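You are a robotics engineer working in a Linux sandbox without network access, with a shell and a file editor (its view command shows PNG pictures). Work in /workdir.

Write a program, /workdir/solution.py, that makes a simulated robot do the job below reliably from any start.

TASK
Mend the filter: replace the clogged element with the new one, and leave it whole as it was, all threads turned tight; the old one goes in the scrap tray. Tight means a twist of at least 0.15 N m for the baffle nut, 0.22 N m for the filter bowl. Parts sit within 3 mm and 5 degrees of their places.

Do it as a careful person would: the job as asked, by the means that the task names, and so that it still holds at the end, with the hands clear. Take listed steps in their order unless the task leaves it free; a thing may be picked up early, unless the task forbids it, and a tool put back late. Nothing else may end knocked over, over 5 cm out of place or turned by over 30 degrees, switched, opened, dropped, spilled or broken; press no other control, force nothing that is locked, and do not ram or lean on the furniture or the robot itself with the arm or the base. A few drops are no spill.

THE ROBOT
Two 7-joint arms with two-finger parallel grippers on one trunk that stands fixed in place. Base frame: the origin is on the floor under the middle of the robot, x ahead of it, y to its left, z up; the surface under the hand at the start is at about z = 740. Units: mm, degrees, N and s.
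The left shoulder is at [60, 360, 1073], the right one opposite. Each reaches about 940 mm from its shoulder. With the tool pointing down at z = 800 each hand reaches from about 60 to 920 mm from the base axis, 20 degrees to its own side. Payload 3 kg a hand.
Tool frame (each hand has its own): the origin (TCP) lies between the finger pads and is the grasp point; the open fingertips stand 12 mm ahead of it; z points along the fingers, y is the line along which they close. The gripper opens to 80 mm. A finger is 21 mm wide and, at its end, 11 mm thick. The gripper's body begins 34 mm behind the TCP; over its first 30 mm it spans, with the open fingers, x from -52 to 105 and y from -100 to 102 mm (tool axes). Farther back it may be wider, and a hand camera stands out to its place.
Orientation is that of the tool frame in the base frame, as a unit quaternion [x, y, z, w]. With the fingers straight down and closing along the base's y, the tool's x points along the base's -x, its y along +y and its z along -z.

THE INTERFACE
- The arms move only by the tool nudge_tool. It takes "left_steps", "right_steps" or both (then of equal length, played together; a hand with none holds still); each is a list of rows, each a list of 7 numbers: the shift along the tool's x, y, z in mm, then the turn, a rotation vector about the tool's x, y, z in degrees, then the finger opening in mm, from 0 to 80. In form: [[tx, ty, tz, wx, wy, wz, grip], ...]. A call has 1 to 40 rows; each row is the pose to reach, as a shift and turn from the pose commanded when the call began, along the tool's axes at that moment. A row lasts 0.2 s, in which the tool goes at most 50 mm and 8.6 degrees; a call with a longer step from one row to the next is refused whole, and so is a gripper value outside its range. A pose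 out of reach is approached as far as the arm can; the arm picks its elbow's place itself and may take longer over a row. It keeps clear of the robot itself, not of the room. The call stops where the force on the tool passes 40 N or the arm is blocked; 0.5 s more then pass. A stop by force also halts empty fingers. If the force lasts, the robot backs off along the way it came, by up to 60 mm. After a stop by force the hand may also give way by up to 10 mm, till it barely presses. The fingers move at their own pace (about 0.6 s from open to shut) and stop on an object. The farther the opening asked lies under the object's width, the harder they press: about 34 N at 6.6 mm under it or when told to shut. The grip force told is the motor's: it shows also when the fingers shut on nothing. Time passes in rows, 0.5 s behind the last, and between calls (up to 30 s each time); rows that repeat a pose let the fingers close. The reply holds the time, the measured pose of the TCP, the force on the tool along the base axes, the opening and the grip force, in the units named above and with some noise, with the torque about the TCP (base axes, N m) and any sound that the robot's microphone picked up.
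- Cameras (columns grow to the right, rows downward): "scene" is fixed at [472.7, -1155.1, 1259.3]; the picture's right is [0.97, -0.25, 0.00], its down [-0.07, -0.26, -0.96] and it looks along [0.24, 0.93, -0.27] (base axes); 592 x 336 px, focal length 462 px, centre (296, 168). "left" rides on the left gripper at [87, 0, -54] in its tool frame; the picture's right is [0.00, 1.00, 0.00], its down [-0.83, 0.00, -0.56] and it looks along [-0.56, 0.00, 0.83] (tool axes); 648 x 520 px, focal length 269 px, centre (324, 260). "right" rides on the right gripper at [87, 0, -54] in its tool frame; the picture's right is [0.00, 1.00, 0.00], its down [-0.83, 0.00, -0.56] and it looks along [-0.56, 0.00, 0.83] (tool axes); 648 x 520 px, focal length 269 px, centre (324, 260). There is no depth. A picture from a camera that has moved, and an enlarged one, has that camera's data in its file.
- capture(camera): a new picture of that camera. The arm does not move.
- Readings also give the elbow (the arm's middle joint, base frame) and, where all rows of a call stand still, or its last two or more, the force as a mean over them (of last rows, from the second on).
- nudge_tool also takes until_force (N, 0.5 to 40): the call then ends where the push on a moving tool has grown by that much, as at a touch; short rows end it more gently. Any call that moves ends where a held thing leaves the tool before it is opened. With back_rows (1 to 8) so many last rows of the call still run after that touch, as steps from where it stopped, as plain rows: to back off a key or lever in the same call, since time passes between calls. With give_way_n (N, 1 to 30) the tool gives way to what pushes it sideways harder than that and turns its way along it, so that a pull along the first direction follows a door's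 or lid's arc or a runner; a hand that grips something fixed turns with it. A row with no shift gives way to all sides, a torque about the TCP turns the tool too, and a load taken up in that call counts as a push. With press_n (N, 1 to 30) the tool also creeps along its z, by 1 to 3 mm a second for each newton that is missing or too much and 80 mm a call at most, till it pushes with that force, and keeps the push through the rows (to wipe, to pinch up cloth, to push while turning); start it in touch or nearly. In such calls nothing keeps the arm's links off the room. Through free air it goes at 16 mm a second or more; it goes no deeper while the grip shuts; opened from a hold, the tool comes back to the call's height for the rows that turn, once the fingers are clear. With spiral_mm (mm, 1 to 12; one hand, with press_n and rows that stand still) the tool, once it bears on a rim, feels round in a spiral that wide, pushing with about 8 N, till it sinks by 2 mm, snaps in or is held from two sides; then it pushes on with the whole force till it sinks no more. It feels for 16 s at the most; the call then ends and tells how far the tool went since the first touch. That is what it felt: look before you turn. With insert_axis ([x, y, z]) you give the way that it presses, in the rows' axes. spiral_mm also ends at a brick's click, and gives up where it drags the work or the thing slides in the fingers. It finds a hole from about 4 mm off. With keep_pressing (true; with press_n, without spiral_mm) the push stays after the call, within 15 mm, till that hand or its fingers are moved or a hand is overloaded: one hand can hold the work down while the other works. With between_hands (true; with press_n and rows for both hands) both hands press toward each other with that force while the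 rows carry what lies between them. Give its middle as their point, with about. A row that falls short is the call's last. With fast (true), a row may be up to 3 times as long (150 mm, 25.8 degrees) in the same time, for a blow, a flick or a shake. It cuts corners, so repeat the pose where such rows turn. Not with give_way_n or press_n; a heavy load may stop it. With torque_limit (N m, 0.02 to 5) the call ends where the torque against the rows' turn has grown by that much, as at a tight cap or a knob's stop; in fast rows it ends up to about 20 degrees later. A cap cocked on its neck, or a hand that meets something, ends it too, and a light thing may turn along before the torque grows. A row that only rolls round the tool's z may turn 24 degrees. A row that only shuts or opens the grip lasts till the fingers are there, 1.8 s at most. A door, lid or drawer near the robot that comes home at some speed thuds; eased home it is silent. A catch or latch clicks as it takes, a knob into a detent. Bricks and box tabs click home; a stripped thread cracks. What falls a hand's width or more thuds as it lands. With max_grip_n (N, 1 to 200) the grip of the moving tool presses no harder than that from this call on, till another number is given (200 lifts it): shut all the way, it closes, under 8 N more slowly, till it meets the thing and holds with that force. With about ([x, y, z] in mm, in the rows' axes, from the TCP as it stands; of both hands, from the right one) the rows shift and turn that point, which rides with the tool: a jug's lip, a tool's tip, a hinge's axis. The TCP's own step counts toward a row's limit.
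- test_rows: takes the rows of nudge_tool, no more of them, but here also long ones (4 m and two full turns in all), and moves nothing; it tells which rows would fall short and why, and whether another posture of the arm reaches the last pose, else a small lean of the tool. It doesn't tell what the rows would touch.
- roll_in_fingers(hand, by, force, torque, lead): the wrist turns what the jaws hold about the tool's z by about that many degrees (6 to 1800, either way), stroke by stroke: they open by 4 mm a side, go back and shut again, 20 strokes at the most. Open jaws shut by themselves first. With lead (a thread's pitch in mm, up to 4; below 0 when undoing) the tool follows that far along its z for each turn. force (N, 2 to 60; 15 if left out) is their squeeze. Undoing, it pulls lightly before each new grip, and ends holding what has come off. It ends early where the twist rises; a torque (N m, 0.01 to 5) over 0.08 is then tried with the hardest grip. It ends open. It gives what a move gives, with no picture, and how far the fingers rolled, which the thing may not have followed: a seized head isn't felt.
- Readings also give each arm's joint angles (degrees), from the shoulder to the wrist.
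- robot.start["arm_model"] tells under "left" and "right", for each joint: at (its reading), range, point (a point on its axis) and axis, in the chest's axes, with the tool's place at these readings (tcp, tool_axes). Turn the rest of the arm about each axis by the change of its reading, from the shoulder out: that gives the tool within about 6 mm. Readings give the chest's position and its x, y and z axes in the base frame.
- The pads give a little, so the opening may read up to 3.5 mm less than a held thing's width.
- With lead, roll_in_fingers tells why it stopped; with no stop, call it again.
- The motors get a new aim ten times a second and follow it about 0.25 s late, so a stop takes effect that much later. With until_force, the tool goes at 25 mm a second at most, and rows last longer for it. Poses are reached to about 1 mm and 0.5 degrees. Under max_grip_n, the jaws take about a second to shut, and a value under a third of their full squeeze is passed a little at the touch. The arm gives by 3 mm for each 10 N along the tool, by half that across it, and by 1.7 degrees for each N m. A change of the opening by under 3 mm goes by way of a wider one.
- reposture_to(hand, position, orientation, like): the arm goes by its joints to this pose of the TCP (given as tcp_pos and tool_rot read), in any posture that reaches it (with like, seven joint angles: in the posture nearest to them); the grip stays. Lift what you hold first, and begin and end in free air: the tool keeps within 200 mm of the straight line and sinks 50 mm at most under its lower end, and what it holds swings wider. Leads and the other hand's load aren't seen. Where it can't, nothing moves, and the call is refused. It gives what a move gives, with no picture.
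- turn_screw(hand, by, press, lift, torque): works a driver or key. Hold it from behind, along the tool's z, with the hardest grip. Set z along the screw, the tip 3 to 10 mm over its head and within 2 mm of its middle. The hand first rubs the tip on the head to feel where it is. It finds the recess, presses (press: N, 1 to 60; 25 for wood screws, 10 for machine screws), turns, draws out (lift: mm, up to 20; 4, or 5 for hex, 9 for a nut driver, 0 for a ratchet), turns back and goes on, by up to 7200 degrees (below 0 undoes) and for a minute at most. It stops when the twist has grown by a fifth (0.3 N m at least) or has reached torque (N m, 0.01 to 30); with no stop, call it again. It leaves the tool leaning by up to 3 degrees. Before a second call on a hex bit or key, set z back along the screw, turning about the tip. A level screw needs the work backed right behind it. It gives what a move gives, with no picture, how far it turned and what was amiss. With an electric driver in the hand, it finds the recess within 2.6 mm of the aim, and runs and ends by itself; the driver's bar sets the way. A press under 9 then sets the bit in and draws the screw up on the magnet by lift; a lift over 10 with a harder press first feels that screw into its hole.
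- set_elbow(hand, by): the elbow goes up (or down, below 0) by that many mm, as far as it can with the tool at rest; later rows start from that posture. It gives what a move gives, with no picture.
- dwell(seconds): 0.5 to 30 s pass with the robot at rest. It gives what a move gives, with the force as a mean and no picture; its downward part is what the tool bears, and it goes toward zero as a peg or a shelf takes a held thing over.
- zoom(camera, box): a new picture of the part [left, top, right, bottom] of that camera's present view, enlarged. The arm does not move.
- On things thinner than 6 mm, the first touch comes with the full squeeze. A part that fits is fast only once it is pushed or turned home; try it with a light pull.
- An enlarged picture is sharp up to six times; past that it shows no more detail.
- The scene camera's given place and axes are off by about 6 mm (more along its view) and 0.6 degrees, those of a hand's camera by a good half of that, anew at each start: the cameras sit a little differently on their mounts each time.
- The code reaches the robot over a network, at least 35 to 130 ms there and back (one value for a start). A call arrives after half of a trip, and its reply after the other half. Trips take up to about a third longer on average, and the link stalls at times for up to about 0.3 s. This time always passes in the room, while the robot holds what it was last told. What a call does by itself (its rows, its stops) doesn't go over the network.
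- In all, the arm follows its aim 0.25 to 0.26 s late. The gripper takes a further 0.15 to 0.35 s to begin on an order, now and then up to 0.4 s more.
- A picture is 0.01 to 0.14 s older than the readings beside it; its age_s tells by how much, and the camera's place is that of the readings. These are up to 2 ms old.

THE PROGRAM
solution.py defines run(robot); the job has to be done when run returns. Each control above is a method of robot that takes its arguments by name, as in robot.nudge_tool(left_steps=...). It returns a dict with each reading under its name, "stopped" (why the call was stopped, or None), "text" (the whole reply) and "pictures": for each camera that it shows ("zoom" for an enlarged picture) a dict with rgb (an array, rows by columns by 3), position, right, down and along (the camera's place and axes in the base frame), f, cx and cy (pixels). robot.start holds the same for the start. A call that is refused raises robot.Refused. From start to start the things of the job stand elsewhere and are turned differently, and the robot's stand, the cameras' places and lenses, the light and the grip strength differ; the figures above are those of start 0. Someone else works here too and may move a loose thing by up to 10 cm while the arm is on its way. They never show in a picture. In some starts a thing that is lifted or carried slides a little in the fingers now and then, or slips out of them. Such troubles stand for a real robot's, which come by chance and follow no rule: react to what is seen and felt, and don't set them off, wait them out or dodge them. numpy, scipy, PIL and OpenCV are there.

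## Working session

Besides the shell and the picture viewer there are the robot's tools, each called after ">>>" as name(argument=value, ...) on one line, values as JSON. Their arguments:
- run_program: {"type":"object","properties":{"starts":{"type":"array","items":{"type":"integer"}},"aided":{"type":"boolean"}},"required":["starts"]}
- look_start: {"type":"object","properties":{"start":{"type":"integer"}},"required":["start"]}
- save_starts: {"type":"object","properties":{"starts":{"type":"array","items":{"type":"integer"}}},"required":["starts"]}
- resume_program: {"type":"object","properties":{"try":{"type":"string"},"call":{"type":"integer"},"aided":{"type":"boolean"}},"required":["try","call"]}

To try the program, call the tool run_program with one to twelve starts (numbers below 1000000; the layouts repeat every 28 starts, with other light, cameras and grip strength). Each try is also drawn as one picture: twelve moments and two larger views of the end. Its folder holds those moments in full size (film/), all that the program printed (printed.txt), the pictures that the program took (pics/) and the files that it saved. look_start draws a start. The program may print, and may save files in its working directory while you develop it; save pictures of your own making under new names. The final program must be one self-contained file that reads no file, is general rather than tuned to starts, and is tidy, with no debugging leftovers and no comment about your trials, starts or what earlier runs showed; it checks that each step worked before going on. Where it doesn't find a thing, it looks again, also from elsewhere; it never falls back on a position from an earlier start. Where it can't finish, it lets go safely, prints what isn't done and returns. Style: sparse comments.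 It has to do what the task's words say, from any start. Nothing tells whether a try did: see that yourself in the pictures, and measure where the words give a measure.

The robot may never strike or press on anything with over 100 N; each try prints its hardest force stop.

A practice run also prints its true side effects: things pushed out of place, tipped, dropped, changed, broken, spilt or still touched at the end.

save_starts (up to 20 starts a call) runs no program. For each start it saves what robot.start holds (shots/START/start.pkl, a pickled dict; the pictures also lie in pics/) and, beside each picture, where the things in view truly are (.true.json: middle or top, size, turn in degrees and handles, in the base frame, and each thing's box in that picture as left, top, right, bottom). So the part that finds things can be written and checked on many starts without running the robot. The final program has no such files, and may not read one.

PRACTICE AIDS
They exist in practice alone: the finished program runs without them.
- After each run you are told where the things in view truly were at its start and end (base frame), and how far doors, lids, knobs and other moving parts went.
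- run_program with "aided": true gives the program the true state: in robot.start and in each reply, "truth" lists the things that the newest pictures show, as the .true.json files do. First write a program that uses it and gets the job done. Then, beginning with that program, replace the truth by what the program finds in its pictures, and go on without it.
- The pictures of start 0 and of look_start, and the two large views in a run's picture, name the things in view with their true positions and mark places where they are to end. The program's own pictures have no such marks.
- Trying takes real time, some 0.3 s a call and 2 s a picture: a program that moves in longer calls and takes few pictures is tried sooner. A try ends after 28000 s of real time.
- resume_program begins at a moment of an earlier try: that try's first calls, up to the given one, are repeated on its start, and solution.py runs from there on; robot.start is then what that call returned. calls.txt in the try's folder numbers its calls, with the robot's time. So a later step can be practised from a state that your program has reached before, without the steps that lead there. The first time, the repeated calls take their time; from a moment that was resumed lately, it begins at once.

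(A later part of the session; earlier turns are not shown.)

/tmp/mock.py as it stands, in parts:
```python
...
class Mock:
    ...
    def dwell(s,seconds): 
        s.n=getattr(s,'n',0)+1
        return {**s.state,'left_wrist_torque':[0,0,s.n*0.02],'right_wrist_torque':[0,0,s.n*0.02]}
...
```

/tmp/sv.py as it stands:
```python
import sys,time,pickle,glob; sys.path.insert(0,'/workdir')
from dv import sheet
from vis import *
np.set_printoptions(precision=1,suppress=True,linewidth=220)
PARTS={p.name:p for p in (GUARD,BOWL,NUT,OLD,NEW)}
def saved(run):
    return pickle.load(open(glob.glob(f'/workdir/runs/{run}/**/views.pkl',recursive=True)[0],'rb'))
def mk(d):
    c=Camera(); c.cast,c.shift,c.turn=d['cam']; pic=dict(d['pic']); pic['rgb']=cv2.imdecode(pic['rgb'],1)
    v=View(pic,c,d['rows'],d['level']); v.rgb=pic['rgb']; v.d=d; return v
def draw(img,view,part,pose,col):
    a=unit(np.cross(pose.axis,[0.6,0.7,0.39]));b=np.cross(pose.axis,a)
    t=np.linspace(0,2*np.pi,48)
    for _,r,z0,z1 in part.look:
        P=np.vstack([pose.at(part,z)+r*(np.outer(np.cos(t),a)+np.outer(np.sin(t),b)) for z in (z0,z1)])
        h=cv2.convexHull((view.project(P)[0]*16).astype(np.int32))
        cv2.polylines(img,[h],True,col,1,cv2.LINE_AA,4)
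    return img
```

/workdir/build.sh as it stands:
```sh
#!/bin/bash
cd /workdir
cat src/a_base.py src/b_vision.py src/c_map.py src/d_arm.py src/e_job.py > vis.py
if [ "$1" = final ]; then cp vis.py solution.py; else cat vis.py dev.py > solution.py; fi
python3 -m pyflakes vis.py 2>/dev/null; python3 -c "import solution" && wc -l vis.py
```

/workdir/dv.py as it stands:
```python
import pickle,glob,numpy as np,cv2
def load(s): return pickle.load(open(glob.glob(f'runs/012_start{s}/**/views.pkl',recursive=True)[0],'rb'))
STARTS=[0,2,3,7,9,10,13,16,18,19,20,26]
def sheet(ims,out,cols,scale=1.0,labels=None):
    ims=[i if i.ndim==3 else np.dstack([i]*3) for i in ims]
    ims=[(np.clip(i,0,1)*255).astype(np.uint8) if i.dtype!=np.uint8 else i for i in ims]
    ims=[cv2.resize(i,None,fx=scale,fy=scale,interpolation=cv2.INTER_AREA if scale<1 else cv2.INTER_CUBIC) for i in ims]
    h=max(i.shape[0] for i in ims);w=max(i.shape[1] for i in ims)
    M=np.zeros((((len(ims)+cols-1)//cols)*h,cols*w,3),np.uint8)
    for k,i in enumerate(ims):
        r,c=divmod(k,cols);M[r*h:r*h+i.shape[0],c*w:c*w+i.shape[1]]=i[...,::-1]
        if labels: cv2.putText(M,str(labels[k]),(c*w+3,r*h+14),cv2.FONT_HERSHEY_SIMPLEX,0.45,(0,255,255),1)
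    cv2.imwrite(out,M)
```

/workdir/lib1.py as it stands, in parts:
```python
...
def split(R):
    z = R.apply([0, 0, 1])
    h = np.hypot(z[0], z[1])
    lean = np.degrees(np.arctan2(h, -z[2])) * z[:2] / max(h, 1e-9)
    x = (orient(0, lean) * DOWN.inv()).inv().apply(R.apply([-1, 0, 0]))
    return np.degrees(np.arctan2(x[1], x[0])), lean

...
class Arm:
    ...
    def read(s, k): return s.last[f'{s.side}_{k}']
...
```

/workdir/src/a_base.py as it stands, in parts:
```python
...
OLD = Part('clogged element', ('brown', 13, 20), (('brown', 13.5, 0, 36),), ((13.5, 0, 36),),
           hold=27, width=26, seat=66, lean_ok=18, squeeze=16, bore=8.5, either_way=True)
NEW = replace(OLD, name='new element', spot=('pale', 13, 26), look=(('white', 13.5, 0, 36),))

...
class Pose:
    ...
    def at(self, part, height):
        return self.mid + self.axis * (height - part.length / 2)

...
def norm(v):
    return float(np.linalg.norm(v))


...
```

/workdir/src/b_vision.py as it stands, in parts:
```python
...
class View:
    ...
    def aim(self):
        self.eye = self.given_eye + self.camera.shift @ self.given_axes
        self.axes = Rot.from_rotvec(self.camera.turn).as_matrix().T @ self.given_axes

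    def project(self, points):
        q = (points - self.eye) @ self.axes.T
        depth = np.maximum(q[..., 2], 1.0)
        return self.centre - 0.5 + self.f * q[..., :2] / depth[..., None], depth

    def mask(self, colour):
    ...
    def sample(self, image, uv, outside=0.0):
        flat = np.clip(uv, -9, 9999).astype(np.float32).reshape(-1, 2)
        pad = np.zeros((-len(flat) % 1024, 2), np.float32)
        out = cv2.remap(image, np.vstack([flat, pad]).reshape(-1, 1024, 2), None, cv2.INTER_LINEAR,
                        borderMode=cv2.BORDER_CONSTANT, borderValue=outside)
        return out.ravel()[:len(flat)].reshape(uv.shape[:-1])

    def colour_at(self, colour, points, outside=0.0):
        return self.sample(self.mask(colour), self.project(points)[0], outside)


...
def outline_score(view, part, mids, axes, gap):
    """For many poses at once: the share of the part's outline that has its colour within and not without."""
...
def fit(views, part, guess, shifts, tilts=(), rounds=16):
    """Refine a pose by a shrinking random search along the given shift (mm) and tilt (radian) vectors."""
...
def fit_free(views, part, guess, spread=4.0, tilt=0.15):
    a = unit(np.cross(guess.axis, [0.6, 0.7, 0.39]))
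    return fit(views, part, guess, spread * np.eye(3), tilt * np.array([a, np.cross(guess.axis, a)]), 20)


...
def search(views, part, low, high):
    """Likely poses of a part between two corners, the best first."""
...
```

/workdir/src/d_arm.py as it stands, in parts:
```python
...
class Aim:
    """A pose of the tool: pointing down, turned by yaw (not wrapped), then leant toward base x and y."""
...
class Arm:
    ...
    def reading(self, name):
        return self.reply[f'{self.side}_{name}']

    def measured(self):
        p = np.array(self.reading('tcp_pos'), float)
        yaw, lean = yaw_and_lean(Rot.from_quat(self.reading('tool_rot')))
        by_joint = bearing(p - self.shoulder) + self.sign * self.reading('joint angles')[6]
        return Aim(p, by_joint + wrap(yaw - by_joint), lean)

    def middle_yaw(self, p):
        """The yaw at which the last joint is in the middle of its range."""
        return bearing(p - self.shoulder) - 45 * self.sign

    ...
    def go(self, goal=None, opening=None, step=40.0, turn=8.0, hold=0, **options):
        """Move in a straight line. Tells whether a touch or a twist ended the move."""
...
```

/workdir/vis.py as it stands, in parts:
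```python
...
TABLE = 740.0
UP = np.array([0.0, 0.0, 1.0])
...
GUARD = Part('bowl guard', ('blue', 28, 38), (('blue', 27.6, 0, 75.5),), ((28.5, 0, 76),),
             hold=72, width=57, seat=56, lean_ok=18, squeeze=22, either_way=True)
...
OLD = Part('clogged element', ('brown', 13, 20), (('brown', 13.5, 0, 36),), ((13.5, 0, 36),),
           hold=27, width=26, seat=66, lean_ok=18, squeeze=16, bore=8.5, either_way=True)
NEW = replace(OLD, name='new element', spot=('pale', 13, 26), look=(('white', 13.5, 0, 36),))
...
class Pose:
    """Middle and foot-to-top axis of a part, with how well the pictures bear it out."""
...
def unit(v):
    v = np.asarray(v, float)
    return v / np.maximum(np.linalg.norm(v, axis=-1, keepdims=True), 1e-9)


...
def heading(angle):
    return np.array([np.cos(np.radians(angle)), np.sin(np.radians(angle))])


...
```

```bash
cd /workdir && F='^(left_|right_|   ASTRAY|$|righ|chest|[0-9])'; for s in 10 4 18; do grep -vE "$F" runs/015_start$s/printed.txt | cut -c1-150 | grep -B9 -A1 "nut is tightened" | grep -v SLID; grep -n roll_in runs/015_start$s/calls.txt | tr '\n' ' '; echo; done; cat > /tmp/t12.py <<'E'
from sv import *
import collections
for run in sorted(glob.glob('/workdir/runs/015_*')):
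  run=run.split('/')[-1]; out=[]
  for d in saved(run):
    if d['level'] is None or not d['tag'].startswith('confirm'): continue
    part=PARTS[d['tag'].split(' ',1)[1]]; t=d['truth'].get(part.name)
    if not t or t['tilt']>3: continue
    v=mk(d); c=np.array(t['centre'],float); f=fit([v],part,Pose(c,UP),2*np.eye(3)[:2],rounds=12)
    if f.score<0.3: continue
    e=unit(v.axes[0]*[1,1,0]); out.append((part.name.split()[-1][0] if part is not OLD else 'o', (f.mid-c)@np.cross(UP,e), (f.mid-c)@e, v.camera.shift[0]))
  cams=collections.Counter(o[3] for o in out).most_common(1)[0][0]; out=[o for o in out if o[3]==cams]
  print(run,'x',' '.join('%s%.1f'%o[:2] for o in out),'| y mean %.1f sd %.1f'%(np.mean([o[2] for o in out]),np.std([o[2] for o in out])))
E
cd /tmp && python3 t12.py
```

```text
75:75 189.8 s roll_in_fingers 77:77 222.3 s roll_in_fingers 102:102 323.0 s roll_in_fingers 104:104 396.8 s roll_in_fingers 106:106 427.8 s roll_in_fingers 191:191 604.8 s roll_in_fingers 193:193 666.3 s roll_in_fingers 195:195 711.2 s roll_in_fingers 373:373 1025.5 s roll_in_fingers 
75:75 179.6 s roll_in_fingers 77:77 212.9 s roll_in_fingers 102:102 313.0 s roll_in_fingers 104:104 386.3 s roll_in_fingers 106:106 417.3 s roll_in_fingers 191:191 601.4 s roll_in_fingers 193:193 663.6 s roll_in_fingers 195:195 689.8 s roll_in_fingers 327:327 914.9 s roll_in_fingers 329:329 940.0 s roll_in_fingers 
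Done: fit the new element.
  t540 plan baffle nut right [591.1 -24.7 758. ] yaw -30 [-8.7  5. ] -> [729.2   9.7 851.5] goal
  t548 confirm baffle nut [591.1 -24.7 749.5] -> [589.2 -24.7 749.5] t0 s0.98 T[590, -24, 749] t0 y-98 
  t557 deliver [729.3   9.4 859.4] yaw 120 [ 5.  -8.6]
   t567 r [731.4, 9.4, 865.8] w19.9 row 9 (right hand): touch 
   t571 r [731.5, 9.5, 865.7] w19.9 row 4 (right hand): it sank and bears again, or is held from two sides ['the right tool went since the first touch
   t640 r [729.6, 10.3, 861.2] w31.8  ['fingers rolled: 1090.0']
   t704 r [730.0, 9.9, 859.9] w31.8  ['fingers rolled: 910.0']
   t731 r [730.9, 9.6, 859.1] w32.3 the twist at the wrist rose to the torque asked for ['fingers rolled: 149.0']
   twist -0.09   twist 0.04   twist 0.07   twist 0.17   twist 0.10   twist 0.19   twist 0.23The baffle nut is tightened to 0.23 N m.
  t805 confirm baffle nut [729.2   9.7 851.5] -> [729.7   9.7 851.5] t0 s0.97 T[730, 10, 852] t0 y25 
76:76 201.3 s roll_in_fingers 78:78 238.2 s roll_in_fingers 103:103 341.9 s roll_in_fingers 105:105 405.5 s roll_in_fingers 107:107 453.3 s roll_in_fingers 191:191 640.3 s roll_in_fingers 193:193 703.8 s roll_in_fingers 195:195 731.1 s roll_in_fingers 278:278 931.4 s roll_in_fingers 
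015_start10 x g0.8 g1.2 b0.6 b1.3 n0.8 n0.8 e3.6 e2.3 n1.8 n0.1 b0.6 b0.6 b1.0 b1.2 g-0.7 g3.2 g0.5 | y mean 0.3 sd 0.5
015_start13 x g0.3 g-0.2 b-0.7 b0.2 n0.8 n-0.1 e-1.4 e0.4 e-0.4 n0.7 n0.8 b0.6 b-0.2 g0.3 g-0.7 | y mean -0.3 sd 0.6
015_start16 x g1.6 g1.1 b-0.7 b0.2 n0.6 n1.0 e-0.4 e2.0 e1.3 n0.1 n0.5 b0.1 b0.9 g0.3 g-0.3 | y mean -0.6 sd 0.8
015_start18 x g-1.0 g-0.5 b-1.9 b0.0 n-0.6 n1.0 e1.1 e-0.5 n0.1 n0.6 b0.2 b-0.4 g-0.7 g0.6 | y mean -0.4 sd 0.6
015_start19 x g2.2 g0.9 b-0.1 b-1.2 n-0.4 n-0.3 o-0.3 o-0.5 n0.9 n0.1 b0.3 b0.2 g-0.1 g-1.5 | y mean 0.2 sd 0.7
015_start2 x g0.2 g-0.1 b0.1 b0.7 n1.3 n0.4 e1.4 e0.5 n0.3 n2.9 b0.2 b1.0 g-0.1 g0.5 | y mean -0.8 sd 0.7
015_start20 x g0.3 g0.0 g0.6 b-0.8 b2.3 n2.0 n0.8 e1.0 e0.5 e1.1 e1.7 n1.2 n0.8 b-0.5 b-0.1 g-1.4 g0.5 | y mean -0.4 sd 0.8
015_start26 x g-1.6 g-0.5 b-0.1 b1.0 n-0.3 n0.7 e0.2 e1.8 n0.5 n1.0 b-0.2 b1.1 g0.0 g0.3 | y mean -0.4 sd 0.6
015_start3 x g0.1 g0.9 b0.5 b-0.3 n0.9 n0.3 e2.4 e1.5 n0.6 n2.1 b1.5 b1.5 g-0.1 g-0.6 | y mean -0.1 sd 0.7
015_start4 x g0.1 g-1.1 b-0.0 b2.0 n-0.3 n0.9 e1.2 e1.1 n0.1 n0.2 b-0.1 b2.0 g-0.5 g0.2 | y mean -0.5 sd 0.3
015_start7 x g-0.5 g0.6 b0.1 b-0.5 n0.2 n0.3 e3.1 e0.7 n1.8 n1.0 b0.3 b1.4 g0.9 g-0.3 | y mean -0.4 sd 0.8
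015_start9 x g-1.1 g-0.1 b-0.4 b-0.1 n0.2 n-1.7 e0.3 e-1.1 e-1.2 e0.7 n-0.9 n0.1 b0.0 b-0.3 g-1.3 g-0.2 | y mean -0.5 sd 0.5
```

```bash
cd /tmp && cat > t13.py <<'E'
from sv import *
D=saved('015_start10'); dp=[];dr=[]
for a,b in zip(D,D[1:]):
    if a['level'] is None and b['level'] is not None:
        A=np.array([a['pic'][k] for k in('right','down','along')]);B=np.array([b['pic'][k] for k in('right','down','along')])
        dp.append(np.array(a['pic']['position'])-b['pic']['position']); dr.append(Rot.from_matrix(A@B.T).as_rotvec(degrees=True))
np.set_printoptions(precision=3)
print(np.std(dp,0)/1.414,np.std(dr,0)/1.414, D[0]['pic'].keys())
E
python3 t13.py
cd /workdir && cat > /tmp/exp.py <<'E'

import sys
np.set_printoptions(precision=2, suppress=True, linewidth=220)
def run(robot):
    out = open('log.txt', 'w')
    arm = Arm(robot, 'right')
    arm.opening = 43
    def state(tag, n=4):
        R = [robot.dwell(seconds=0.5) for _ in range(n)]
        t = [x for x in robot.capture(camera='right')['truth'] if x['name'] == 'baffle nut']
        arm.reply = R[-1]
        m = arm.measured()
        print(tag, 'cmd %.1f meas %.1f' % (arm.aim.yaw, m.yaw), 'nut', t and t[0]['yaw'], 'Tz', np.array([r['right_wrist_torque'][2] for r in R]), 'F', np.mean([r['right_wrist_force'] for r in R], 0).round(0), 'p', m.p.round(1), 'w', arm.reading('grip_width'), arm.reading('gripper_force'), file=out)
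    arm.go(Aim(np.array([730, -90, 860.0]), arm.middle_yaw(arm.aim.p) + 40, np.zeros(2)), step=5, hold=1)
    state('open')
    arm.go(opening=0, hold=6, max_grip_n=200)
    state('shut')
    for k in range(14):
        arm.go(replace(arm.aim, yaw=arm.aim.yaw - 3), turn=1, hold=1, torque_limit=2)
        state('t%d' % k)
    arm.go(opening=43, hold=3); state('open')
    arm.go(opening=0, hold=6, max_grip_n=200); state('shut')
    for k in range(10):
        arm.go(replace(arm.aim, yaw=arm.aim.yaw + 3), turn=1, hold=1, torque_limit=2)
        state('u%d' % k)
    out.close()
E
cat src/a_base.py src/b_vision.py src/c_map.py src/d_arm.py /tmp/exp.py | grep -v ASTRAY > solution.py; python3 -c "import solution"
```

```text
[0.038 0.048 0.032] [0.004 0.008 0.008] dict_keys(['position', 'right', 'down', 'along', 'f', 'cx', 'cy', 'age_s', 'rgb'])
```

>>> resume_program(try="015_start4", call=195, aided=true)

```text
start 4: the program ran to its end; ended at 908 s after 168 calls; force stops 0; side effects: flt baffle is still touched; picture: runs/016_start4/film.png
truly, at the start (base frame, mm): new element middle [796.0, -113.0, 758.0], turned -145.0 degrees; baffle nut middle [730.0, -90.0, 852.0], turned -90.0 degrees; filter bowl middle [730.0, -90.0, 847.0], turned -90.0 degrees; bowl guard middle [730.0, -90.0, 834.0], turned -90.0 degrees; clogged element middle [730.0, -90.0, 824.0], turned -90.0 degrees; flt scrap top [830.0, 100.0, 744.0], turned -90.0 degrees; scrap tray middle [830.0, 100.0, 755.0], turned -90.0 degrees; front cap middle [689.0, -485.0, 766.0], turned -90.0 degrees; spares block middle [820.0, -270.0, 751.0], turned -90.0 degrees; black barrel middle [802.0, -473.0, 809.0], turned 0.0 degrees
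truly, at the end (base frame, mm): new element middle [730.0, -90.0, 824.0], turned -144.0 degrees; baffle nut middle [730.0, -90.0, 852.0], turned -111.0 degrees; filter bowl middle [592.0, 2.0, 791.0], turned -59.0 degrees; bowl guard middle [626.0, -220.0, 778.0], turned -105.0 degrees; clogged element middle [831.0, 98.0, 762.0], turned -92.0 degrees; flt scrap top [830.0, 100.0, 744.0], turned -90.0 degrees; spares block middle [820.0, -270.0, 751.0], turned -90.0 degrees; scrap tray middle [830.0, 100.0, 755.0], turned -90.0 degrees; leaflet middle [1056.0, -164.0, 873.0], turned -81.0 degrees; black barrel middle [802.0, -473.0, 809.0], turned 0.0 degrees
```

```bash
cd /workdir && cat runs/016_start4/log.txt; grep -vE '^(left_|right_|   ASTRAY|$|righ|chest|[0-9])' runs/015_start4/printed.txt | grep -a -B9 -A1 "nut is tightened" | cut -c1-150
```

```text
open cmd 106.9 meas 106.7 nut -106.0 Tz [0.   0.   0.   0.01] F [ 1.  1. -0.] p [731.  -91.3 859.3] w 43.4 0.1
shut cmd 106.8 meas 106.6 nut -105.0 Tz [-0.05 -0.05 -0.04 -0.03] F [-0.  0.  0.] p [731.  -91.3 859.2] w 20.7 33.4
t0 cmd 103.8 meas 103.8 nut -105.0 Tz [ 0.02 -0.04 -0.03 -0.12] F [-3. -3.  1.] p [730.8 -91.  859.2] w 20.2 33.1
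t1 cmd 100.8 meas 100.7 nut -105.0 Tz [-0.09 -0.05 -0.07 -0.11] F [1. 1. 0.] p [729.8 -90.7 858.7] w 19.8 33.1
t2 cmd 97.8 meas 97.9 nut -106.0 Tz [-0.03 -0.08 -0.05  0.07] F [-1. -1.  1.] p [729.8 -90.8 858.7] w 19.8 33.2
t3 cmd 94.8 meas 94.8 nut -108.0 Tz [-0.01  0.   -0.06  0.11] F [-0. -1.  1.] p [729.7 -90.8 858.6] w 19.8 32.8
t4 cmd 92.0 meas 91.9 nut -111.0 Tz [ 0.1  -0.01  0.07  0.1 ] F [-0. -1.  0.] p [729.7 -90.8 858.5] w 19.6 33.2
t5 cmd 89.0 meas 88.7 nut -113.0 Tz [ 0.19 -0.04 -0.01  0.19] F [-0. -0.  1.] p [729.7 -90.8 858.4] w 19.7 32.7
t6 cmd 86.0 meas 85.8 nut -116.0 Tz [ 0.27  0.19 -0.03  0.12] F [-1.  0. -0.] p [729.7 -90.8 858.5] w 19.7 32.8
t7 cmd 83.1 meas 82.9 nut -118.0 Tz [ 0.04  0.26 -0.01  0.26] F [-1. -1.  0.] p [729.6 -90.8 858.5] w 19.7 32.6
t8 cmd 80.1 meas 79.9 nut -121.0 Tz [0.19 0.16 0.22 0.23] F [-1. -0. -0.] p [729.6 -90.8 858.6] w 19.7 33.3
t9 cmd 77.2 meas 76.9 nut -123.0 Tz [0.36 0.22 0.08 0.18] F [ 0. -0. -0.] p [729.6 -90.8 858.7] w 19.7 33.1
t10 cmd 74.3 meas 74.1 nut -125.0 Tz [0.31 0.24 0.37 0.33] F [-1. -1.  1.] p [729.6 -90.7 858.7] w 19.7 32.5
t11 cmd 71.3 meas 71.0 nut -126.0 Tz [0.3  0.13 0.23 0.28] F [-1. -0.  1.] p [729.6 -90.8 858.7] w 19.9 33.2
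t12 cmd 68.3 meas 68.1 nut -126.0 Tz [0.16 0.25 0.09 0.17] F [-5. -1.  1.] p [729.6 -90.6 858.6] w 20.4 32.8
t13 cmd 65.3 meas 65.1 nut -127.0 Tz [0.02 0.08 0.13 0.26] F [-1.  0. -0.] p [729.5 -90.8 858.7] w 20.4 32.7
open cmd 65.2 meas 65.1 nut -127.0 Tz [0.02 0.03 0.03 0.  ] F [-0. -0.  0.] p [730.3 -89.3 858.9] w 42.5 0.0
shut cmd 65.2 meas 65.1 nut -127.0 Tz [0.2  0.3  0.24 0.24] F [-2.  0.  1.] p [730.1 -89.2 858.9] w 20.4 33.0
u0 cmd 68.0 meas 68.2 nut -127.0 Tz [0.13 0.25 0.   0.21] F [0. 1. 0.] p [730.2 -89.1 858.9] w 20.2 33.0
u1 cmd 71.0 meas 71.3 nut -127.0 Tz [0.07 0.34 0.31 0.14] F [-3.  1.  0.] p [730.4 -88.8 858.9] w 19.8 33.1
u2 cmd 73.8 meas 74.0 nut -127.0 Tz [ 0.07  0.17 -0.01  0.31] F [-1. -0.  1.] p [730.2 -89.3 859.2] w 19.7 33.4
u3 cmd 76.8 meas 76.6 nut -127.0 Tz [-0.17 -0.15 -0.09 -0.17] F [-3.  2.  2.] p [730.2 -89.1 859. ] w 19.7 32.7
u4 cmd 79.5 meas 79.6 nut -126.0 Tz [-0.08 -0.26 -0.1  -0.21] F [-2. -0.  1.] p [730.2 -89.  858.9] w 19.7 33.2
u5 cmd 82.5 meas 82.3 nut -123.0 Tz [-0.19 -0.25 -0.22 -0.19] F [-1.  4.  0.] p [730.2 -89.1 858.9] w 19.8 32.6
u6 cmd 85.5 meas 85.4 nut -121.0 Tz [-0.14 -0.22 -0.19 -0.19] F [-4.  1.  0.] p [730.1 -89.3 858.9] w 20.0 33.5
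u7 cmd 88.5 meas 88.2 nut -118.0 Tz [-0.23 -0.11 -0.17 -0.22] F [-5.  1.  0.] p [730.1 -89.3 858.8] w 19.9 33.3
u8 cmd 91.5 meas 91.5 nut -114.0 Tz [-0.17 -0.17 -0.1  -0.17] F [-2.  2. -0.] p [730.1 -89.4 858.8] w 19.9 33.3
u9 cmd 94.5 meas 94.5 nut -111.0 Tz [-0.15 -0.07 -0.02 -0.13] F [-5.  0.  2.] p [730.1 -89.5 858.8] w 19.8 32.9
  t506 plan baffle nut right [ 737.1 -309.4  758. ] yaw 150 [ 8.7 -5. ] -> [730.7 -90.5 851.5] goal
  t513 confirm baffle nut [ 737.1 -309.4  749.5] -> [ 736.3 -309.1  749.5] t0 s1.00 T[736, -309, 749] t0 y-98 
  t521 deliver [730.9 -90.6 859.8] yaw 150 [ 8.7 -5. ]
   t528 r [730.8, -91.6, 872.3] w19.9 row 8 (right hand): touch 
   t533 r [729.6, -89.8, 866.3] w19.9 row 4 (right hand): it sank and bears again, or is held from two sides ['the right tool went since the first tou
rig
   t601 r [730.7, -89.9, 862.3] w32.3  ['fingers rolled: 1140.0']
   t664 r [729.7, -90.3, 861.5] w31.9  ['fingers rolled: 900.0']
   t690 r [730.5, -89.6, 863.0] w32.1 the twist at the wrist rose to the torque asked for ['fingers rolled: 125.0']
   twist -0.08   twist -0.12   twist -0.03   twist 0.08   twist 0.10   twist 0.10   twist 0.14   twist 0.19   twist 0.20   twist 0.19   twist 0.21   t
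  t814 confirm baffle nut [730.7 -90.5 851.5] -> [730.6 -90.3 851.5] t0 s0.97 T[730, -90, 852] t0 y-126 
```

```bash
cd /workdir && sed -e "s/baffle nut/filter bowl/; s/860.0/867.0/; s/43/69/g; s/yaw - 3/yaw - 1.5/; s/yaw + 3/yaw + 2/; s/range(14)/range(9)/; s/range(10)/range(8)/" /tmp/exp.py > /tmp/exp2.py; cat src/a_base.py src/b_vision.py src/c_map.py src/d_arm.py /tmp/exp2.py | grep -v ASTRAY > solution.py; python3 -c "import solution"; cd /tmp;  python3 - <<'E'
from sv import *
ims=[];lab=[];b=[]
for run in ['015_start18','015_start19','015_start3','015_start7','015_start20']:
  for d in [d for d in saved(run) if d['level'] is not None and d['tag']=='confirm clogged element'][:1]:
    v=mk(d); t=d['truth'][OLD.name]; p=fit([v],OLD,Pose(np.array(t['centre']),UP),3*np.eye(3)[:2])
    ims.append(draw(v.rgb.copy(),v,OLD,p,(255,255,0))); b.append(v.mask('brown')); lab.append('%.2f'%p.score)
    for z in (8,20,30):
        P=p.at(OLD,z)+13.5*unit((v.eye-p.mid)*[1,1,0]); uv=v.project(P[None])[0]; print(run,z,[round(float(v.sample(x,uv)[0]),2) for x in (v.u,v.v,v.light)],end=' | ')
    P=p.at(OLD,36)+11*unit((v.eye-p.mid)*[1,1,0]); uv=v.project(P[None])[0]; print([round(float(v.sample(x,uv)[0]),2) for x in (v.u,v.v,v.light)])
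sheet(ims+b,'/tmp/o.png',5,0.45,lab+['']*5)
E
```

```text
015_start18 8 [0.29, -0.33, -0.87] | 015_start18 20 [0.31, -0.31, -0.82] | 015_start18 30 [0.34, -0.39, -0.71] | [0.36, -0.4, -0.98]
015_start19 8 [0.36, -0.31, -1.22] | 015_start19 20 [0.39, -0.38, -1.05] | 015_start19 30 [0.41, -0.42, -0.97] | [0.37, -0.4, -0.89]
015_start3 8 [0.31, -0.33, -0.63] | 015_start3 20 [0.34, -0.32, -0.59] | 015_start3 30 [0.36, -0.41, -0.5] | [0.36, -0.38, -0.91]
015_start7 8 [0.33, -0.35, -0.63] | 015_start7 20 [0.37, -0.33, -0.59] | 015_start7 30 [0.38, -0.42, -0.47] | [0.38, -0.4, -0.92]
015_start20 8 [0.37, -0.4, -0.61] | 015_start20 20 [0.35, -0.33, -0.71] | 015_start20 30 [0.37, -0.44, -0.54] | [0.36, -0.41, -0.88]
```

>>> resume_program(try="015_start4", call=329, aided=true)

```text
start 4: the program ran to its end; ended at 1109 s after 126 calls; force stops 0; side effects: flt bowl is still touched; picture: runs/017_start4/film.png
truly, at the start (base frame, mm): new element middle [796.0, -113.0, 758.0], turned -145.0 degrees; baffle nut middle [730.0, -90.0, 852.0], turned -90.0 degrees; filter bowl middle [730.0, -90.0, 847.0], turned -90.0 degrees; bowl guard middle [730.0, -90.0, 834.0], turned -90.0 degrees; clogged element middle [730.0, -90.0, 824.0], turned -90.0 degrees; flt scrap top [830.0, 100.0, 744.0], turned -90.0 degrees; scrap tray middle [830.0, 100.0, 755.0], turned -90.0 degrees; front cap middle [689.0, -485.0, 766.0], turned -90.0 degrees; spares block middle [820.0, -270.0, 751.0], turned -90.0 degrees; black barrel middle [802.0, -473.0, 809.0], turned 0.0 degrees
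truly, at the end (base frame, mm): new element middle [730.0, -90.0, 824.0], turned -144.0 degrees; baffle nut middle [730.0, -90.0, 852.0], turned -130.0 degrees; filter bowl middle [730.0, -90.0, 848.0], turned -50.0 degrees; bowl guard middle [626.0, -220.0, 778.0], turned -105.0 degrees; clogged element middle [831.0, 98.0, 762.0], turned -92.0 degrees; flt scrap top [830.0, 100.0, 744.0], turned -90.0 degrees; spares block middle [820.0, -270.0, 751.0], turned -90.0 degrees; scrap tray middle [830.0, 100.0, 755.0], turned -90.0 degrees; leaflet middle [1056.0, -164.0, 873.0], turned -81.0 degrees; black barrel middle [802.0, -473.0, 809.0], turned 0.0 degrees
```

View /tmp/o.png

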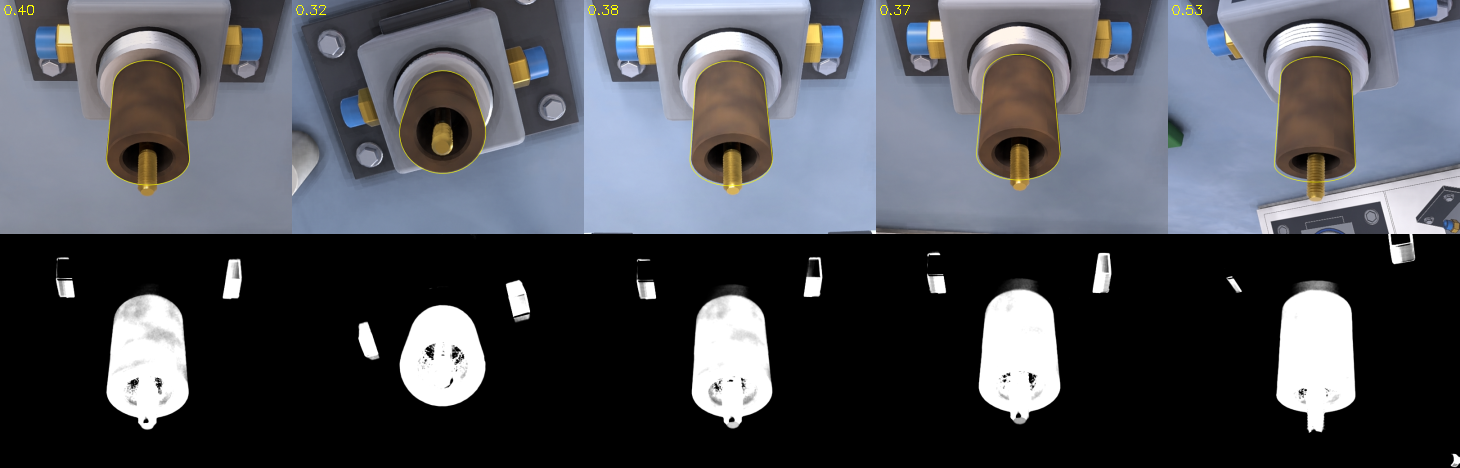

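```bash
cd /workdir && cat runs/017_start4/log.txt; cd /tmp; python3 - <<'E'
from sv import *
ims=[];lab=[];b=[]
D=[d for d in saved('015_start20') if d['tag']=='examine bowl guard']
for k in range(0,len(D),6):
    V=[mk(d) for d in D[k:k+6]]; close=[v for v in V if v.d['level'] is not None]
    t=Pose(np.array([730,-140,835.]),UP)
    f=fit_free(close,GUARD,t,2,0.05); print(k,f.mid,f.tilt,f.score,[round(float(outline_score(v,GUARD,f.mid[None],f.axis[None],1.5)[0]),2) for v in close])
    if k in (0,18):
      for v in close: ims.append(draw(v.rgb.copy(),v,GUARD,f,(255,255,0)))
    if k==0:
        size=38+28.5+15; point=np.array([730.5,-139.8,834]); 
        for p in search(close,GUARD,np.maximum(point-size,[0,-9999,TABLE]),point+size): print('   ',p.mid,p.tilt,p.score)
sheet(ims,'/tmp/o.png',6,0.4)
E
```

```text
open cmd 106.9 meas 107.0 nut -59.0 Tz [0.   0.   0.   0.01] F [ 1.  1. -0.] p [731.1 -90.8 866.9] w 69.5 0.1
shut cmd 107.0 meas 106.8 nut -59.0 Tz [-0.04 -0.01 -0.01 -0.05] F [-0. -0.  0.] p [730.8 -90.9 866.9] w 45.5 32.6
t0 cmd 105.5 meas 106.4 nut -59.0 Tz [0.4  0.34 0.34 0.36] F [-4. -1.  2.] p [730.9 -90.9 867. ] w 45.5 33.1
t1 cmd 104.0 meas 104.8 nut -61.0 Tz [0.42 0.34 0.39 0.38] F [-3.  0.  1.] p [730.9 -90.9 867. ] w 45.5 33.4
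t2 cmd 102.5 meas 103.5 nut -62.0 Tz [0.35 0.42 0.39 0.35] F [-4.  1.  1.] p [730.8 -90.9 867. ] w 45.5 33.5
t3 cmd 101.3 meas 101.8 nut -64.0 Tz [0.37 0.37 0.31 0.32] F [-0. -0.  0.] p [730.8 -90.9 867. ] w 45.5 32.6
t4 cmd 99.8 meas 100.2 nut -65.0 Tz [0.28 0.29 0.36 0.35] F [-3. -1.  2.] p [730.8 -91.  866.9] w 45.5 33.2
t5 cmd 98.3 meas 99.4 nut -66.0 Tz [0.79 0.76 0.86 0.72] F [ 0. -1.  3.] p [730.7 -91.  866.9] w 45.5 33.1
t6 cmd 96.8 meas 98.4 nut -66.0 Tz [0.98 1.07 1.01 1.02] F [ 0. -0.  2.] p [730.7 -90.7 866.9] w 45.6 33.2
t7 cmd 95.3 meas 96.8 nut -66.0 Tz [1.03 1.   1.02 0.97] F [-3.  1.  1.] p [730.7 -90.5 866.9] w 45.7 32.7
t8 cmd 94.5 meas 95.4 nut -66.0 Tz [1.03 0.97 0.91 0.97] F [-0. -1.  0.] p [730.7 -90.8 866.9] w 46.1 33.2
open cmd 94.1 meas 93.4 nut -66.0 Tz [ 0.01  0.   -0.02  0.  ] F [ 0. -0. -0.] p [730.7 -90.8 866.9] w 69.3 0.2
shut cmd 93.8 meas 93.4 nut -66.0 Tz [ 0.01  0.   -0.03  0.01] F [ 0. -0. -0.] p [730.6 -90.9 866.9] w 46.2 33.2
u0 cmd 95.5 meas 95.1 nut -64.0 Tz [-0.42 -0.38 -0.41 -0.34] F [-0.  0.  0.] p [730.7 -90.9 866.9] w 46.1 32.8
u1 cmd 97.5 meas 96.6 nut -62.0 Tz [-0.42 -0.34 -0.31 -0.32] F [-2.  0.  1.] p [730.7 -90.8 866.9] w 46.1 32.3
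u2 cmd 99.2 meas 98.9 nut -60.0 Tz [-0.37 -0.33 -0.42 -0.32] F [-0.  0. -0.] p [730.7 -90.8 867. ] w 46.1 32.7
u3 cmd 101.2 meas 100.9 nut -58.0 Tz [-0.36 -0.37 -0.37 -0.34] F [-0.  0.  3.] p [730.7 -90.8 867. ] w 46.1 32.4
u4 cmd 103.2 meas 102.9 nut -56.0 Tz [-0.32 -0.34 -0.3  -0.31] F [-3. -1.  3.] p [730.8 -90.8 867. ] w 46.1 32.6
u5 cmd 105.2 meas 105.1 nut -54.0 Tz [-0.31 -0.27 -0.28 -0.27] F [-2. -2.  1.] p [730.8 -90.8 867. ] w 46.1 32.9
u6 cmd 107.2 meas 107.0 nut -52.0 Tz [-0.3  -0.28 -0.23 -0.29] F [-1. -1.  3.] p [730.8 -90.8 867. ] w 46.1 32.5
u7 cmd 109.2 meas 109.2 nut -50.0 Tz [-0.25 -0.26 -0.26 -0.22] F [-0. -1.  3.] p [730.8 -90.8 867. ] w 46.1 32.5
0 [ 730.5 -140.   834.9] 0.925216086508004 0.6923625515024955 [0.74, 0.75, 0.59]
    [ 741.5 -129.5  777.1] 28.718722254503277 0.18331572091435475
    [ 742.1 -128.9  779.5] 31.645425230095988 0.16412212979173643
    [ 723.5 -136.6  780.7] 19.099876621548216 0.144248017460182
6 [ 730.6 -140.2  836.5] 0.7236138806807699 0.6972913515269145 [0.7, 0.76, 0.62]
12 [ 731.5 -140.3  835.2] 0.2634617782298139 0.6268093615145193 [0.72, 0.67, 0.49]
18 [ 730.2 -139.7  834.1] 0.36433291997538686 0.7016543612033369 [0.7, 0.84, 0.57]
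```

View /tmp/o.png

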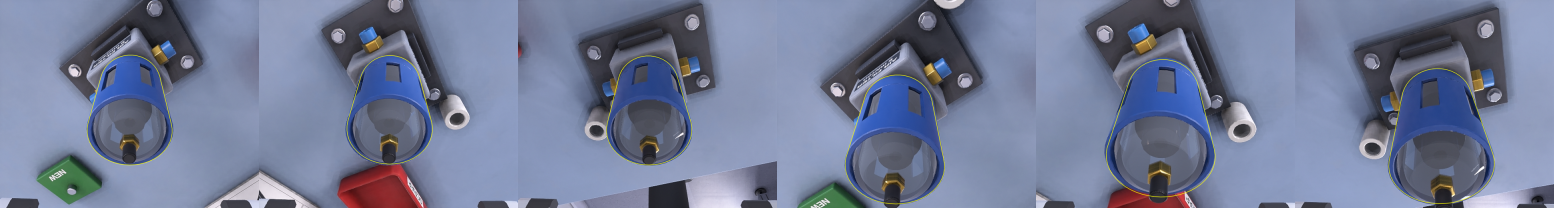

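```bash
cd /workdir && python3 - <<'E'
s=open('src/a_base.py').read()
s=s.replace("squeeze=16, bore=8.5, either_way=True)","squeeze=16, either_way=True)")
s=s.replace("look=(('white', 13.5, 0, 36),))","look=(('white', 13.5, 0, 36),), bore=8.5)")
open('src/a_base.py','w').write(s)
E
./build.sh; cd /tmp; cat > t14.py <<'E'
from sv import *
import collections
R=collections.defaultdict(list)
for run in sorted(glob.glob('/workdir/runs/015_*')):
  run=run.split('/')[-1]
  for d in saved(run):
    if not d['tag'].startswith('hand') or d['level'] is not None: continue
    part=PARTS[d['tag'].split(' ',1)[1]]; t=d['truth'].get(part.name)
    if not t: continue
    d['rows']=None; v=mk(d)
    side=min(d['arms'],key=lambda s:norm(d['arms'][s][0]-t['centre'])); p,Rm,w,(gm,ga)=d['arms'][side]
    pose=Pose(p+Rm@gm,Rm@ga)
    f=fit([v],part,pose,[5*UP],rounds=12)
    g=fit([v],part,pose,[5*UP,1.5*Rm[:,1]],rounds=12)
    e=t['centre']-pose.mid
    R[part.name].append((f.mid[2]-t['centre'][2],g.mid[2]-t['centre'][2],f.score,g.score,e@Rm[:,0],e[2],run))
for k,r in R.items():
    a=np.array([x[:6] for x in r]); print(k,len(a),'mean',a.mean(0).round(2),'sd',a.std(0).round(2),'min',a.min(0).round(2).tolist(),'max',a.max(0).round(2).tolist())
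    print('   resid after x', np.polyfit(a[:,4],a[:,1],1), np.std(a[:,1]-np.polyval(np.polyfit(a[:,4],a[:,1],1),a[:,4])))
    for x in r:
        if abs(x[1])>3: print('    ',np.array(x[:6]),x[6])
E
python3 t14.py
```

```text
1109 vis.py
bowl guard 49 mean [-1.1 -1.1  0.8  0.9 -0.  -0.6] sd [1.2 1.2 0.1 0.1 1.1 2.6] min [-3.65, -3.69, 0.37, 0.51, -4.0, -12.51] max [2.37, 2.43, 0.96, 0.98, 2.17, 2.13]
   resid after x [-0.4 -1.1] 1.0580068847413329
     [-3.7 -3.7  0.8  0.8  0.3  0.6] 015_start10
filter bowl 52 mean [-0.2  0.   0.7  0.8 -0.1 -0.1] sd [1.3 1.2 0.2 0.1 0.8 1.5] min [-3.65, -3.47, 0.31, 0.63, -1.87, -5.5] max [2.27, 1.93, 1.0, 1.0, 2.17, 3.3]
   resid after x [0.1 0. ] 1.1593585388340408
     [-3.6 -3.5  0.8  0.8  0.5  0.4] 015_start10
baffle nut 48 mean [-0.1 -0.1  0.5  0.5 -0.5 -0.3] sd [1.7 1.5 0.1 0.1 1.1 1.4] min [-7.37, -2.84, 0.1, 0.22, -2.83, -4.18] max [3.25, 3.29, 0.75, 0.8, 2.39, 2.06]
   resid after x [-0.5 -0.3] 1.3402131321020943
     [2.6 3.3 0.3 0.3 0.7 1.9] 015_start19
     [ 3.3  3.1  0.4  0.4 -1.  -1.5] 015_start19
clogged element 24 mean [-0.9 -0.8  0.6  0.8 -0.6  0.3] sd [0.8 0.8 0.2 0.2 1.7 0.8] min [-2.41, -2.3, 0.26, 0.28, -5.16, -1.03] max [0.66, 0.61, 0.99, 1.0, 1.09, 2.46]
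   resid after x [ 0.1 -0.7] 0.7382160339679343
new element 36 mean [-0.4 -0.3  0.5  0.6 -0.9 -1.4] sd [1.8 1.6 0.1 0.1 1.4 2.7] min [-5.96, -6.0, 0.11, 0.29, -3.51, -9.79] max [2.87, 2.89, 0.83, 0.86, 1.52, 1.46]
   resid after x [ 0.1 -0.2] 1.6440096397508925
     [-6.  -6.   0.3  0.3 -3.  -1. ] 015_start3
     [-3.5 -4.2  0.1  0.3 -2.5 -0.5] 015_start7
```

```bash
cd /workdir && grep -vE '^(left_|right_|$|righ|chest|[0-9])' runs/015_start26/printed.txt | grep -a -B6 -A3 "clock: 931.0" | cut -c1-220; grep -a -A30 "clock: 931.0" runs/015_start26/printed.txt | grep -E "^right_(tcp|wrist|grip)" | head -5;  awk '$2>905 && $2<1003' runs/015_start26/calls.txt | tr '\n' ';'; echo; grep -ah -B1 ASTRAY runs/015*/printed.txt | grep -a -A1 -vE "touch|ASTRAY|^--" | grep -a ASTRAY | cut -c1-220; cd /tmp; cat > t15.py <<'E'
from sv import *
ims=[]
for run in sorted(glob.glob('/workdir/runs/015_*')):
  run=run.split('/')[-1]
  D=[d for d in saved(run) if d['tag']=='examine new element' and d['level'] is not None][:3]
  V=[mk(d) for d in D]; t=D[0]['truth'][NEW.name]; c=np.array(t['centre'],float)
  f=search(V,NEW,np.maximum(c-46,[0,-999,740]),c+46)[0]; f=fit_free(V,NEW,f,2,0.05)
  own=[fit([v],NEW,f,1.0*v.axes[:2],rounds=6).score for v in V]
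  print(run,f.mid-c,'%.0f %.2f'%(f.tilt,f.score),np.round(own,2).tolist())
  if run in('015_start2','015_start7'):
    ims+=[draw(v.rgb.copy(),v,NEW,f,(255,0,0)) for v in V]+[v.mask('white') for v in V]
sheet(ims,'/tmp/o.png',6,0.4)
E
python3 t15.py
```

```text
  t888 plan filter bowl right [ 594.  -184.2  811. ] yaw 60 [0. 0.] -> [730.3 -90.5 847. ] goal
  t893 confirm filter bowl [ 594.  -184.2  791. ] -> [ 593.7 -184.2  791. ] t0 s0.94 T[593, -184, 791] t0 y71 
  t901 deliver [730.2 -90.6 865.5] yaw 60 [0. 0.]
   t911 r [728.9, -91.1, 871.6] w45.8 row 22 (right hand): touch 
   ASTRAY Aim(p=array([730.2, -90.6, 859.5]), yaw=59.999999999999986, lean=array([0., 0.])) Aim(p=array([728.9, -91.1, 871.6]), yaw=59.7456420919917, lean=array([ 0.2, -0. ])) clock: 910.6
   t928 r [728.9, -91.1, 871.3] w45.8  ['the right tool went since the first touch: [-0.1, -0.1, -0.3]']
   ASTRAY Aim(p=array([730.3, -90.5, 873. ]), yaw=56.52235476116504, lean=array([0., 0.])) Aim(p=array([732.6, -96.9, 869.9]), yaw=56.10450598909411, lean=array([ 0. , -0.3])) clock: 931.0
   t1002 r [729.9, -89.0, 865.9] w69.7  ['fingers rolled: 1050.0']
   t1028 r [730.0, -91.0, 864.8] w69.7 the twist at the wrist rose to the torque asked for ['fingers rolled: 12.0']
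   twist 0.25   twist 0.37The filter bowl is tightened to 0.37 N m.
right_tcp_pos: [732.6, -96.9, 869.9]
right_wrist_force: [-1.3, 1.9, 5.1]
right_wrist_torque: [0.0, -0.04, -0.03]
right_grip_width: 68.7
right_gripper_force: 0.0
322 905.4 s nudge_tool;323 905.5 s capture;324 905.6 s zoom;325 910.6 s nudge_tool;326 927.8 s nudge_tool;327 930.0 s nudge_tool;328 931.0 s nudge_tool;329 932.2 s nudge_tool;330 1002.5 s roll_in_fingers;
   ASTRAY Aim(p=array([730.7, -89.8, 908.1]), yaw=76.35307520193294, lean=array([-0.2,  0.3])) Aim(p=array([731.7, -90.6, 901.8]), yaw=76.1921707374978, lean=array([-0.3, -0.1])) clock: 877.2
   ASTRAY Aim(p=array([715.5, -79.6, 970.4]), yaw=21.089719928553947, lean=array([ 8.3, -5.6])) Aim(p=array([712.5, -84.2, 973.9]), yaw=21.288776565097585, lean=array([ 8.2, -5.8])) clock: 25.0
015_start10 [-0.6  0.5 -1.6] 0 0.75 [0.85, 0.87, 0.92]
015_start13 [ 0.2  0.8 -0.1] 90 0.63 [0.73, 0.98, 0.55]
015_start16 [0.5 0.5 1.1] 90 0.82 [0.88, 0.95, 0.69]
015_start18 [-0.1  0.5 -0.3] 2 0.86 [0.8, 0.89, 0.92]
015_start19 [-2.   0.3  0.6] 1 0.88 [0.85, 0.92, 0.95]
015_start2 [ 0.1 -0.4 -2.6] 1 0.65 [0.26, 0.85, 0.92]
015_start20 [ 0.5 -0.2 -2.1] 0 0.86 [0.83, 0.82, 0.93]
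015_start26 [-0.3 -0.3  0.4] 0 0.83 [0.87, 0.87, 0.94]
015_start3 [-0.9 -0.1 -0.2] 0 0.85 [0.77, 0.82, 0.97]
015_start4 [-0.4 -0.2  0.1] 1 0.88 [0.79, 0.93, 0.95]
015_start7 [ 0.6 -0.4 -2.9] 0 0.70 [0.83, 0.85, 0.96]
015_start9 [0.  0.3 0.3] 1 0.83 [0.76, 0.83, 0.91]
```

View /tmp/o.png

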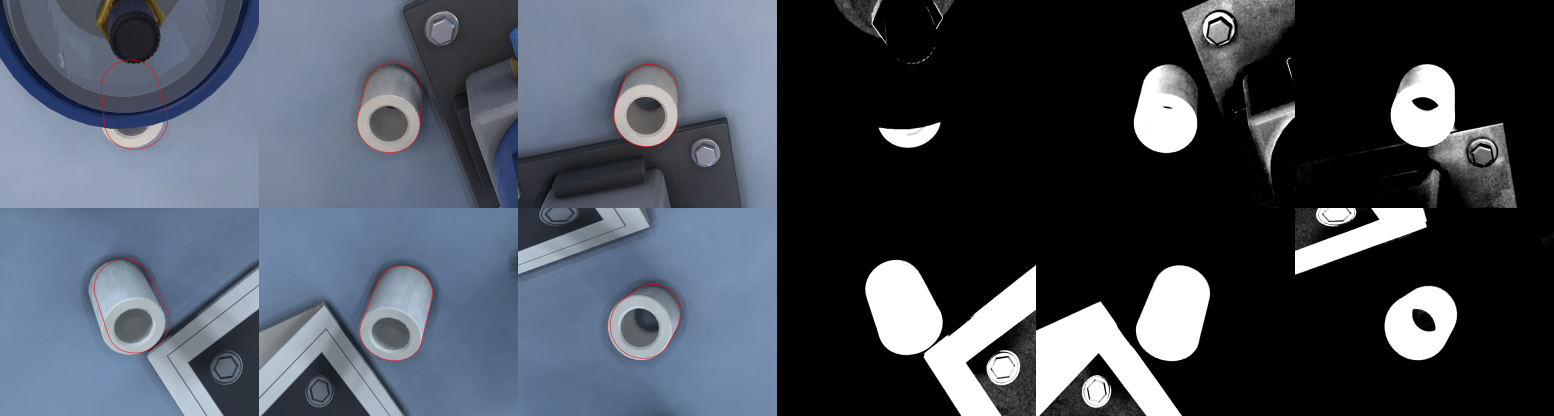

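```bash
cd /tmp; cat > t16.py <<'E'
from sv import *
angles=np.arange(0,360,2.0); normals=np.column_stack([heading(angles).T,0*angles])
H=np.arange(4,76,4)
print(H)
for run in ['015_start10','015_start13','015_start2','015_start20']:
  for d in [d for d in saved(run) if d['tag'] in('confirm bowl guard',) and d['level'] is not None][:2]:
    v=mk(d); t=d['truth'][GUARD.name]; p=fit([v],GUARD,Pose(np.array(t['centre'],float),UP),2*np.eye(3)[:2]); out=[]
    for h in H:
        ring=p.at(GUARD,h)+27.6*normals
        facing=np.maximum(np.sum(normals[:,:2]*unit((v.eye-ring)[:,:2]),axis=1)-0.4,0)
        b=v.colour_at('blue',ring); out.append(np.average(1-b,weights=facing))
    print(run,t['centre'][2],(100*np.array(out)).astype(int))
E
python3 t16.py; cat > t17.py <<'E'
from sv import *
import collections
R=collections.defaultdict(list)
for run in sorted(glob.glob('/workdir/runs/015_*')):
  run=run.split('/')[-1]; last=None
  for d in saved(run):
    if not d['tag'].startswith('hand') or d['level'] is not None: continue
    part=PARTS[d['tag'].split(' ',1)[1]]; t=d['truth'].get(part.name)
    if not t: continue
    d['rows']=None; v=mk(d)
    side=min(d['arms'],key=lambda s:norm(d['arms'][s][0]-t['centre'])); p,Rm,w,(gm,ga)=d['arms'][side]
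    pose=Pose(p+Rm@gm,Rm@ga)
    g=fit([v],part,pose,[5*UP,1.5*Rm[:,1]],rounds=12); e=g.mid[2]-t['centre'][2]
    if last and last[0] is part and np.allclose(last[1],gm): R[part.name].append(e-last[2])
    last=(part,gm,e)
for k,r in R.items(): print(k,len(r),np.std(r).round(2),np.abs(r).max().round(1))
E
python3 t17.py
```

```text
[ 4  8 12 16 20 24 28 32 36 40 44 48 52 56 60 64 68 72]
015_start10 834.0 [ 6  3  1  0  0  1 27 30 31 31 31 32 31 10  0  0  0  0]
015_start10 778.0 [18 18 17  8  4  2 21 28 30 30 30 30 31  5  0  0  0  0]
015_start13 834.0 [ 1  0  0  0  4 26 32 32 31 32 32 32 32  0  0  0  0  0]
015_start13 778.0 [ 6  4  3  1  0  1 10 10 14 15 24 29 29  0  0  0  0  0]
015_start2 834.0 [ 7  7  5  4  0 12 30 30 31 31 31 30 31  0  0  0  0  0]
015_start2 778.0 [ 6  5  5  2  1  0 27 32 32 31 31 31 32  4  0  0  0  0]
015_start20 834.0 [ 0  0  0  0  0 22 33 33 33 33 33 33 32  0  0  0  0  0]
015_start20 835.0 [ 0  0  0  0  0 14 33 33 34 33 33 33 32  0  0  0  0  0]
bowl guard 24 1.01 2.6
filter bowl 27 1.15 2.3
baffle nut 24 1.35 2.9
clogged element 12 1.0 2.2
new element 20 1.88 5.3
```

```bash
cd /tmp; python3 - <<'E'
from sv import *
ims=[]
for run in ['015_start10','015_start13','015_start2']:
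  D=[d for d in saved(run) if d['tag']=='hand bowl guard' and d['level'] is not None]
  v=mk(D[1]); ims.append(np.clip(v.rgb.astype(float)*1.6,0,255).astype(np.uint8))
sheet(ims,'/tmp/o.png',3,0.8)
E
python3 -c "
import json,glob
f=sorted(glob.glob('/workdir/shots/0/**/*.true.json',recursive=True))[0]
for t in json.load(open(f)): print(t) if isinstance(t,dict) and t['name'] in('bowl guard','baffle nut') else None
"
```

```text
(no output)
```

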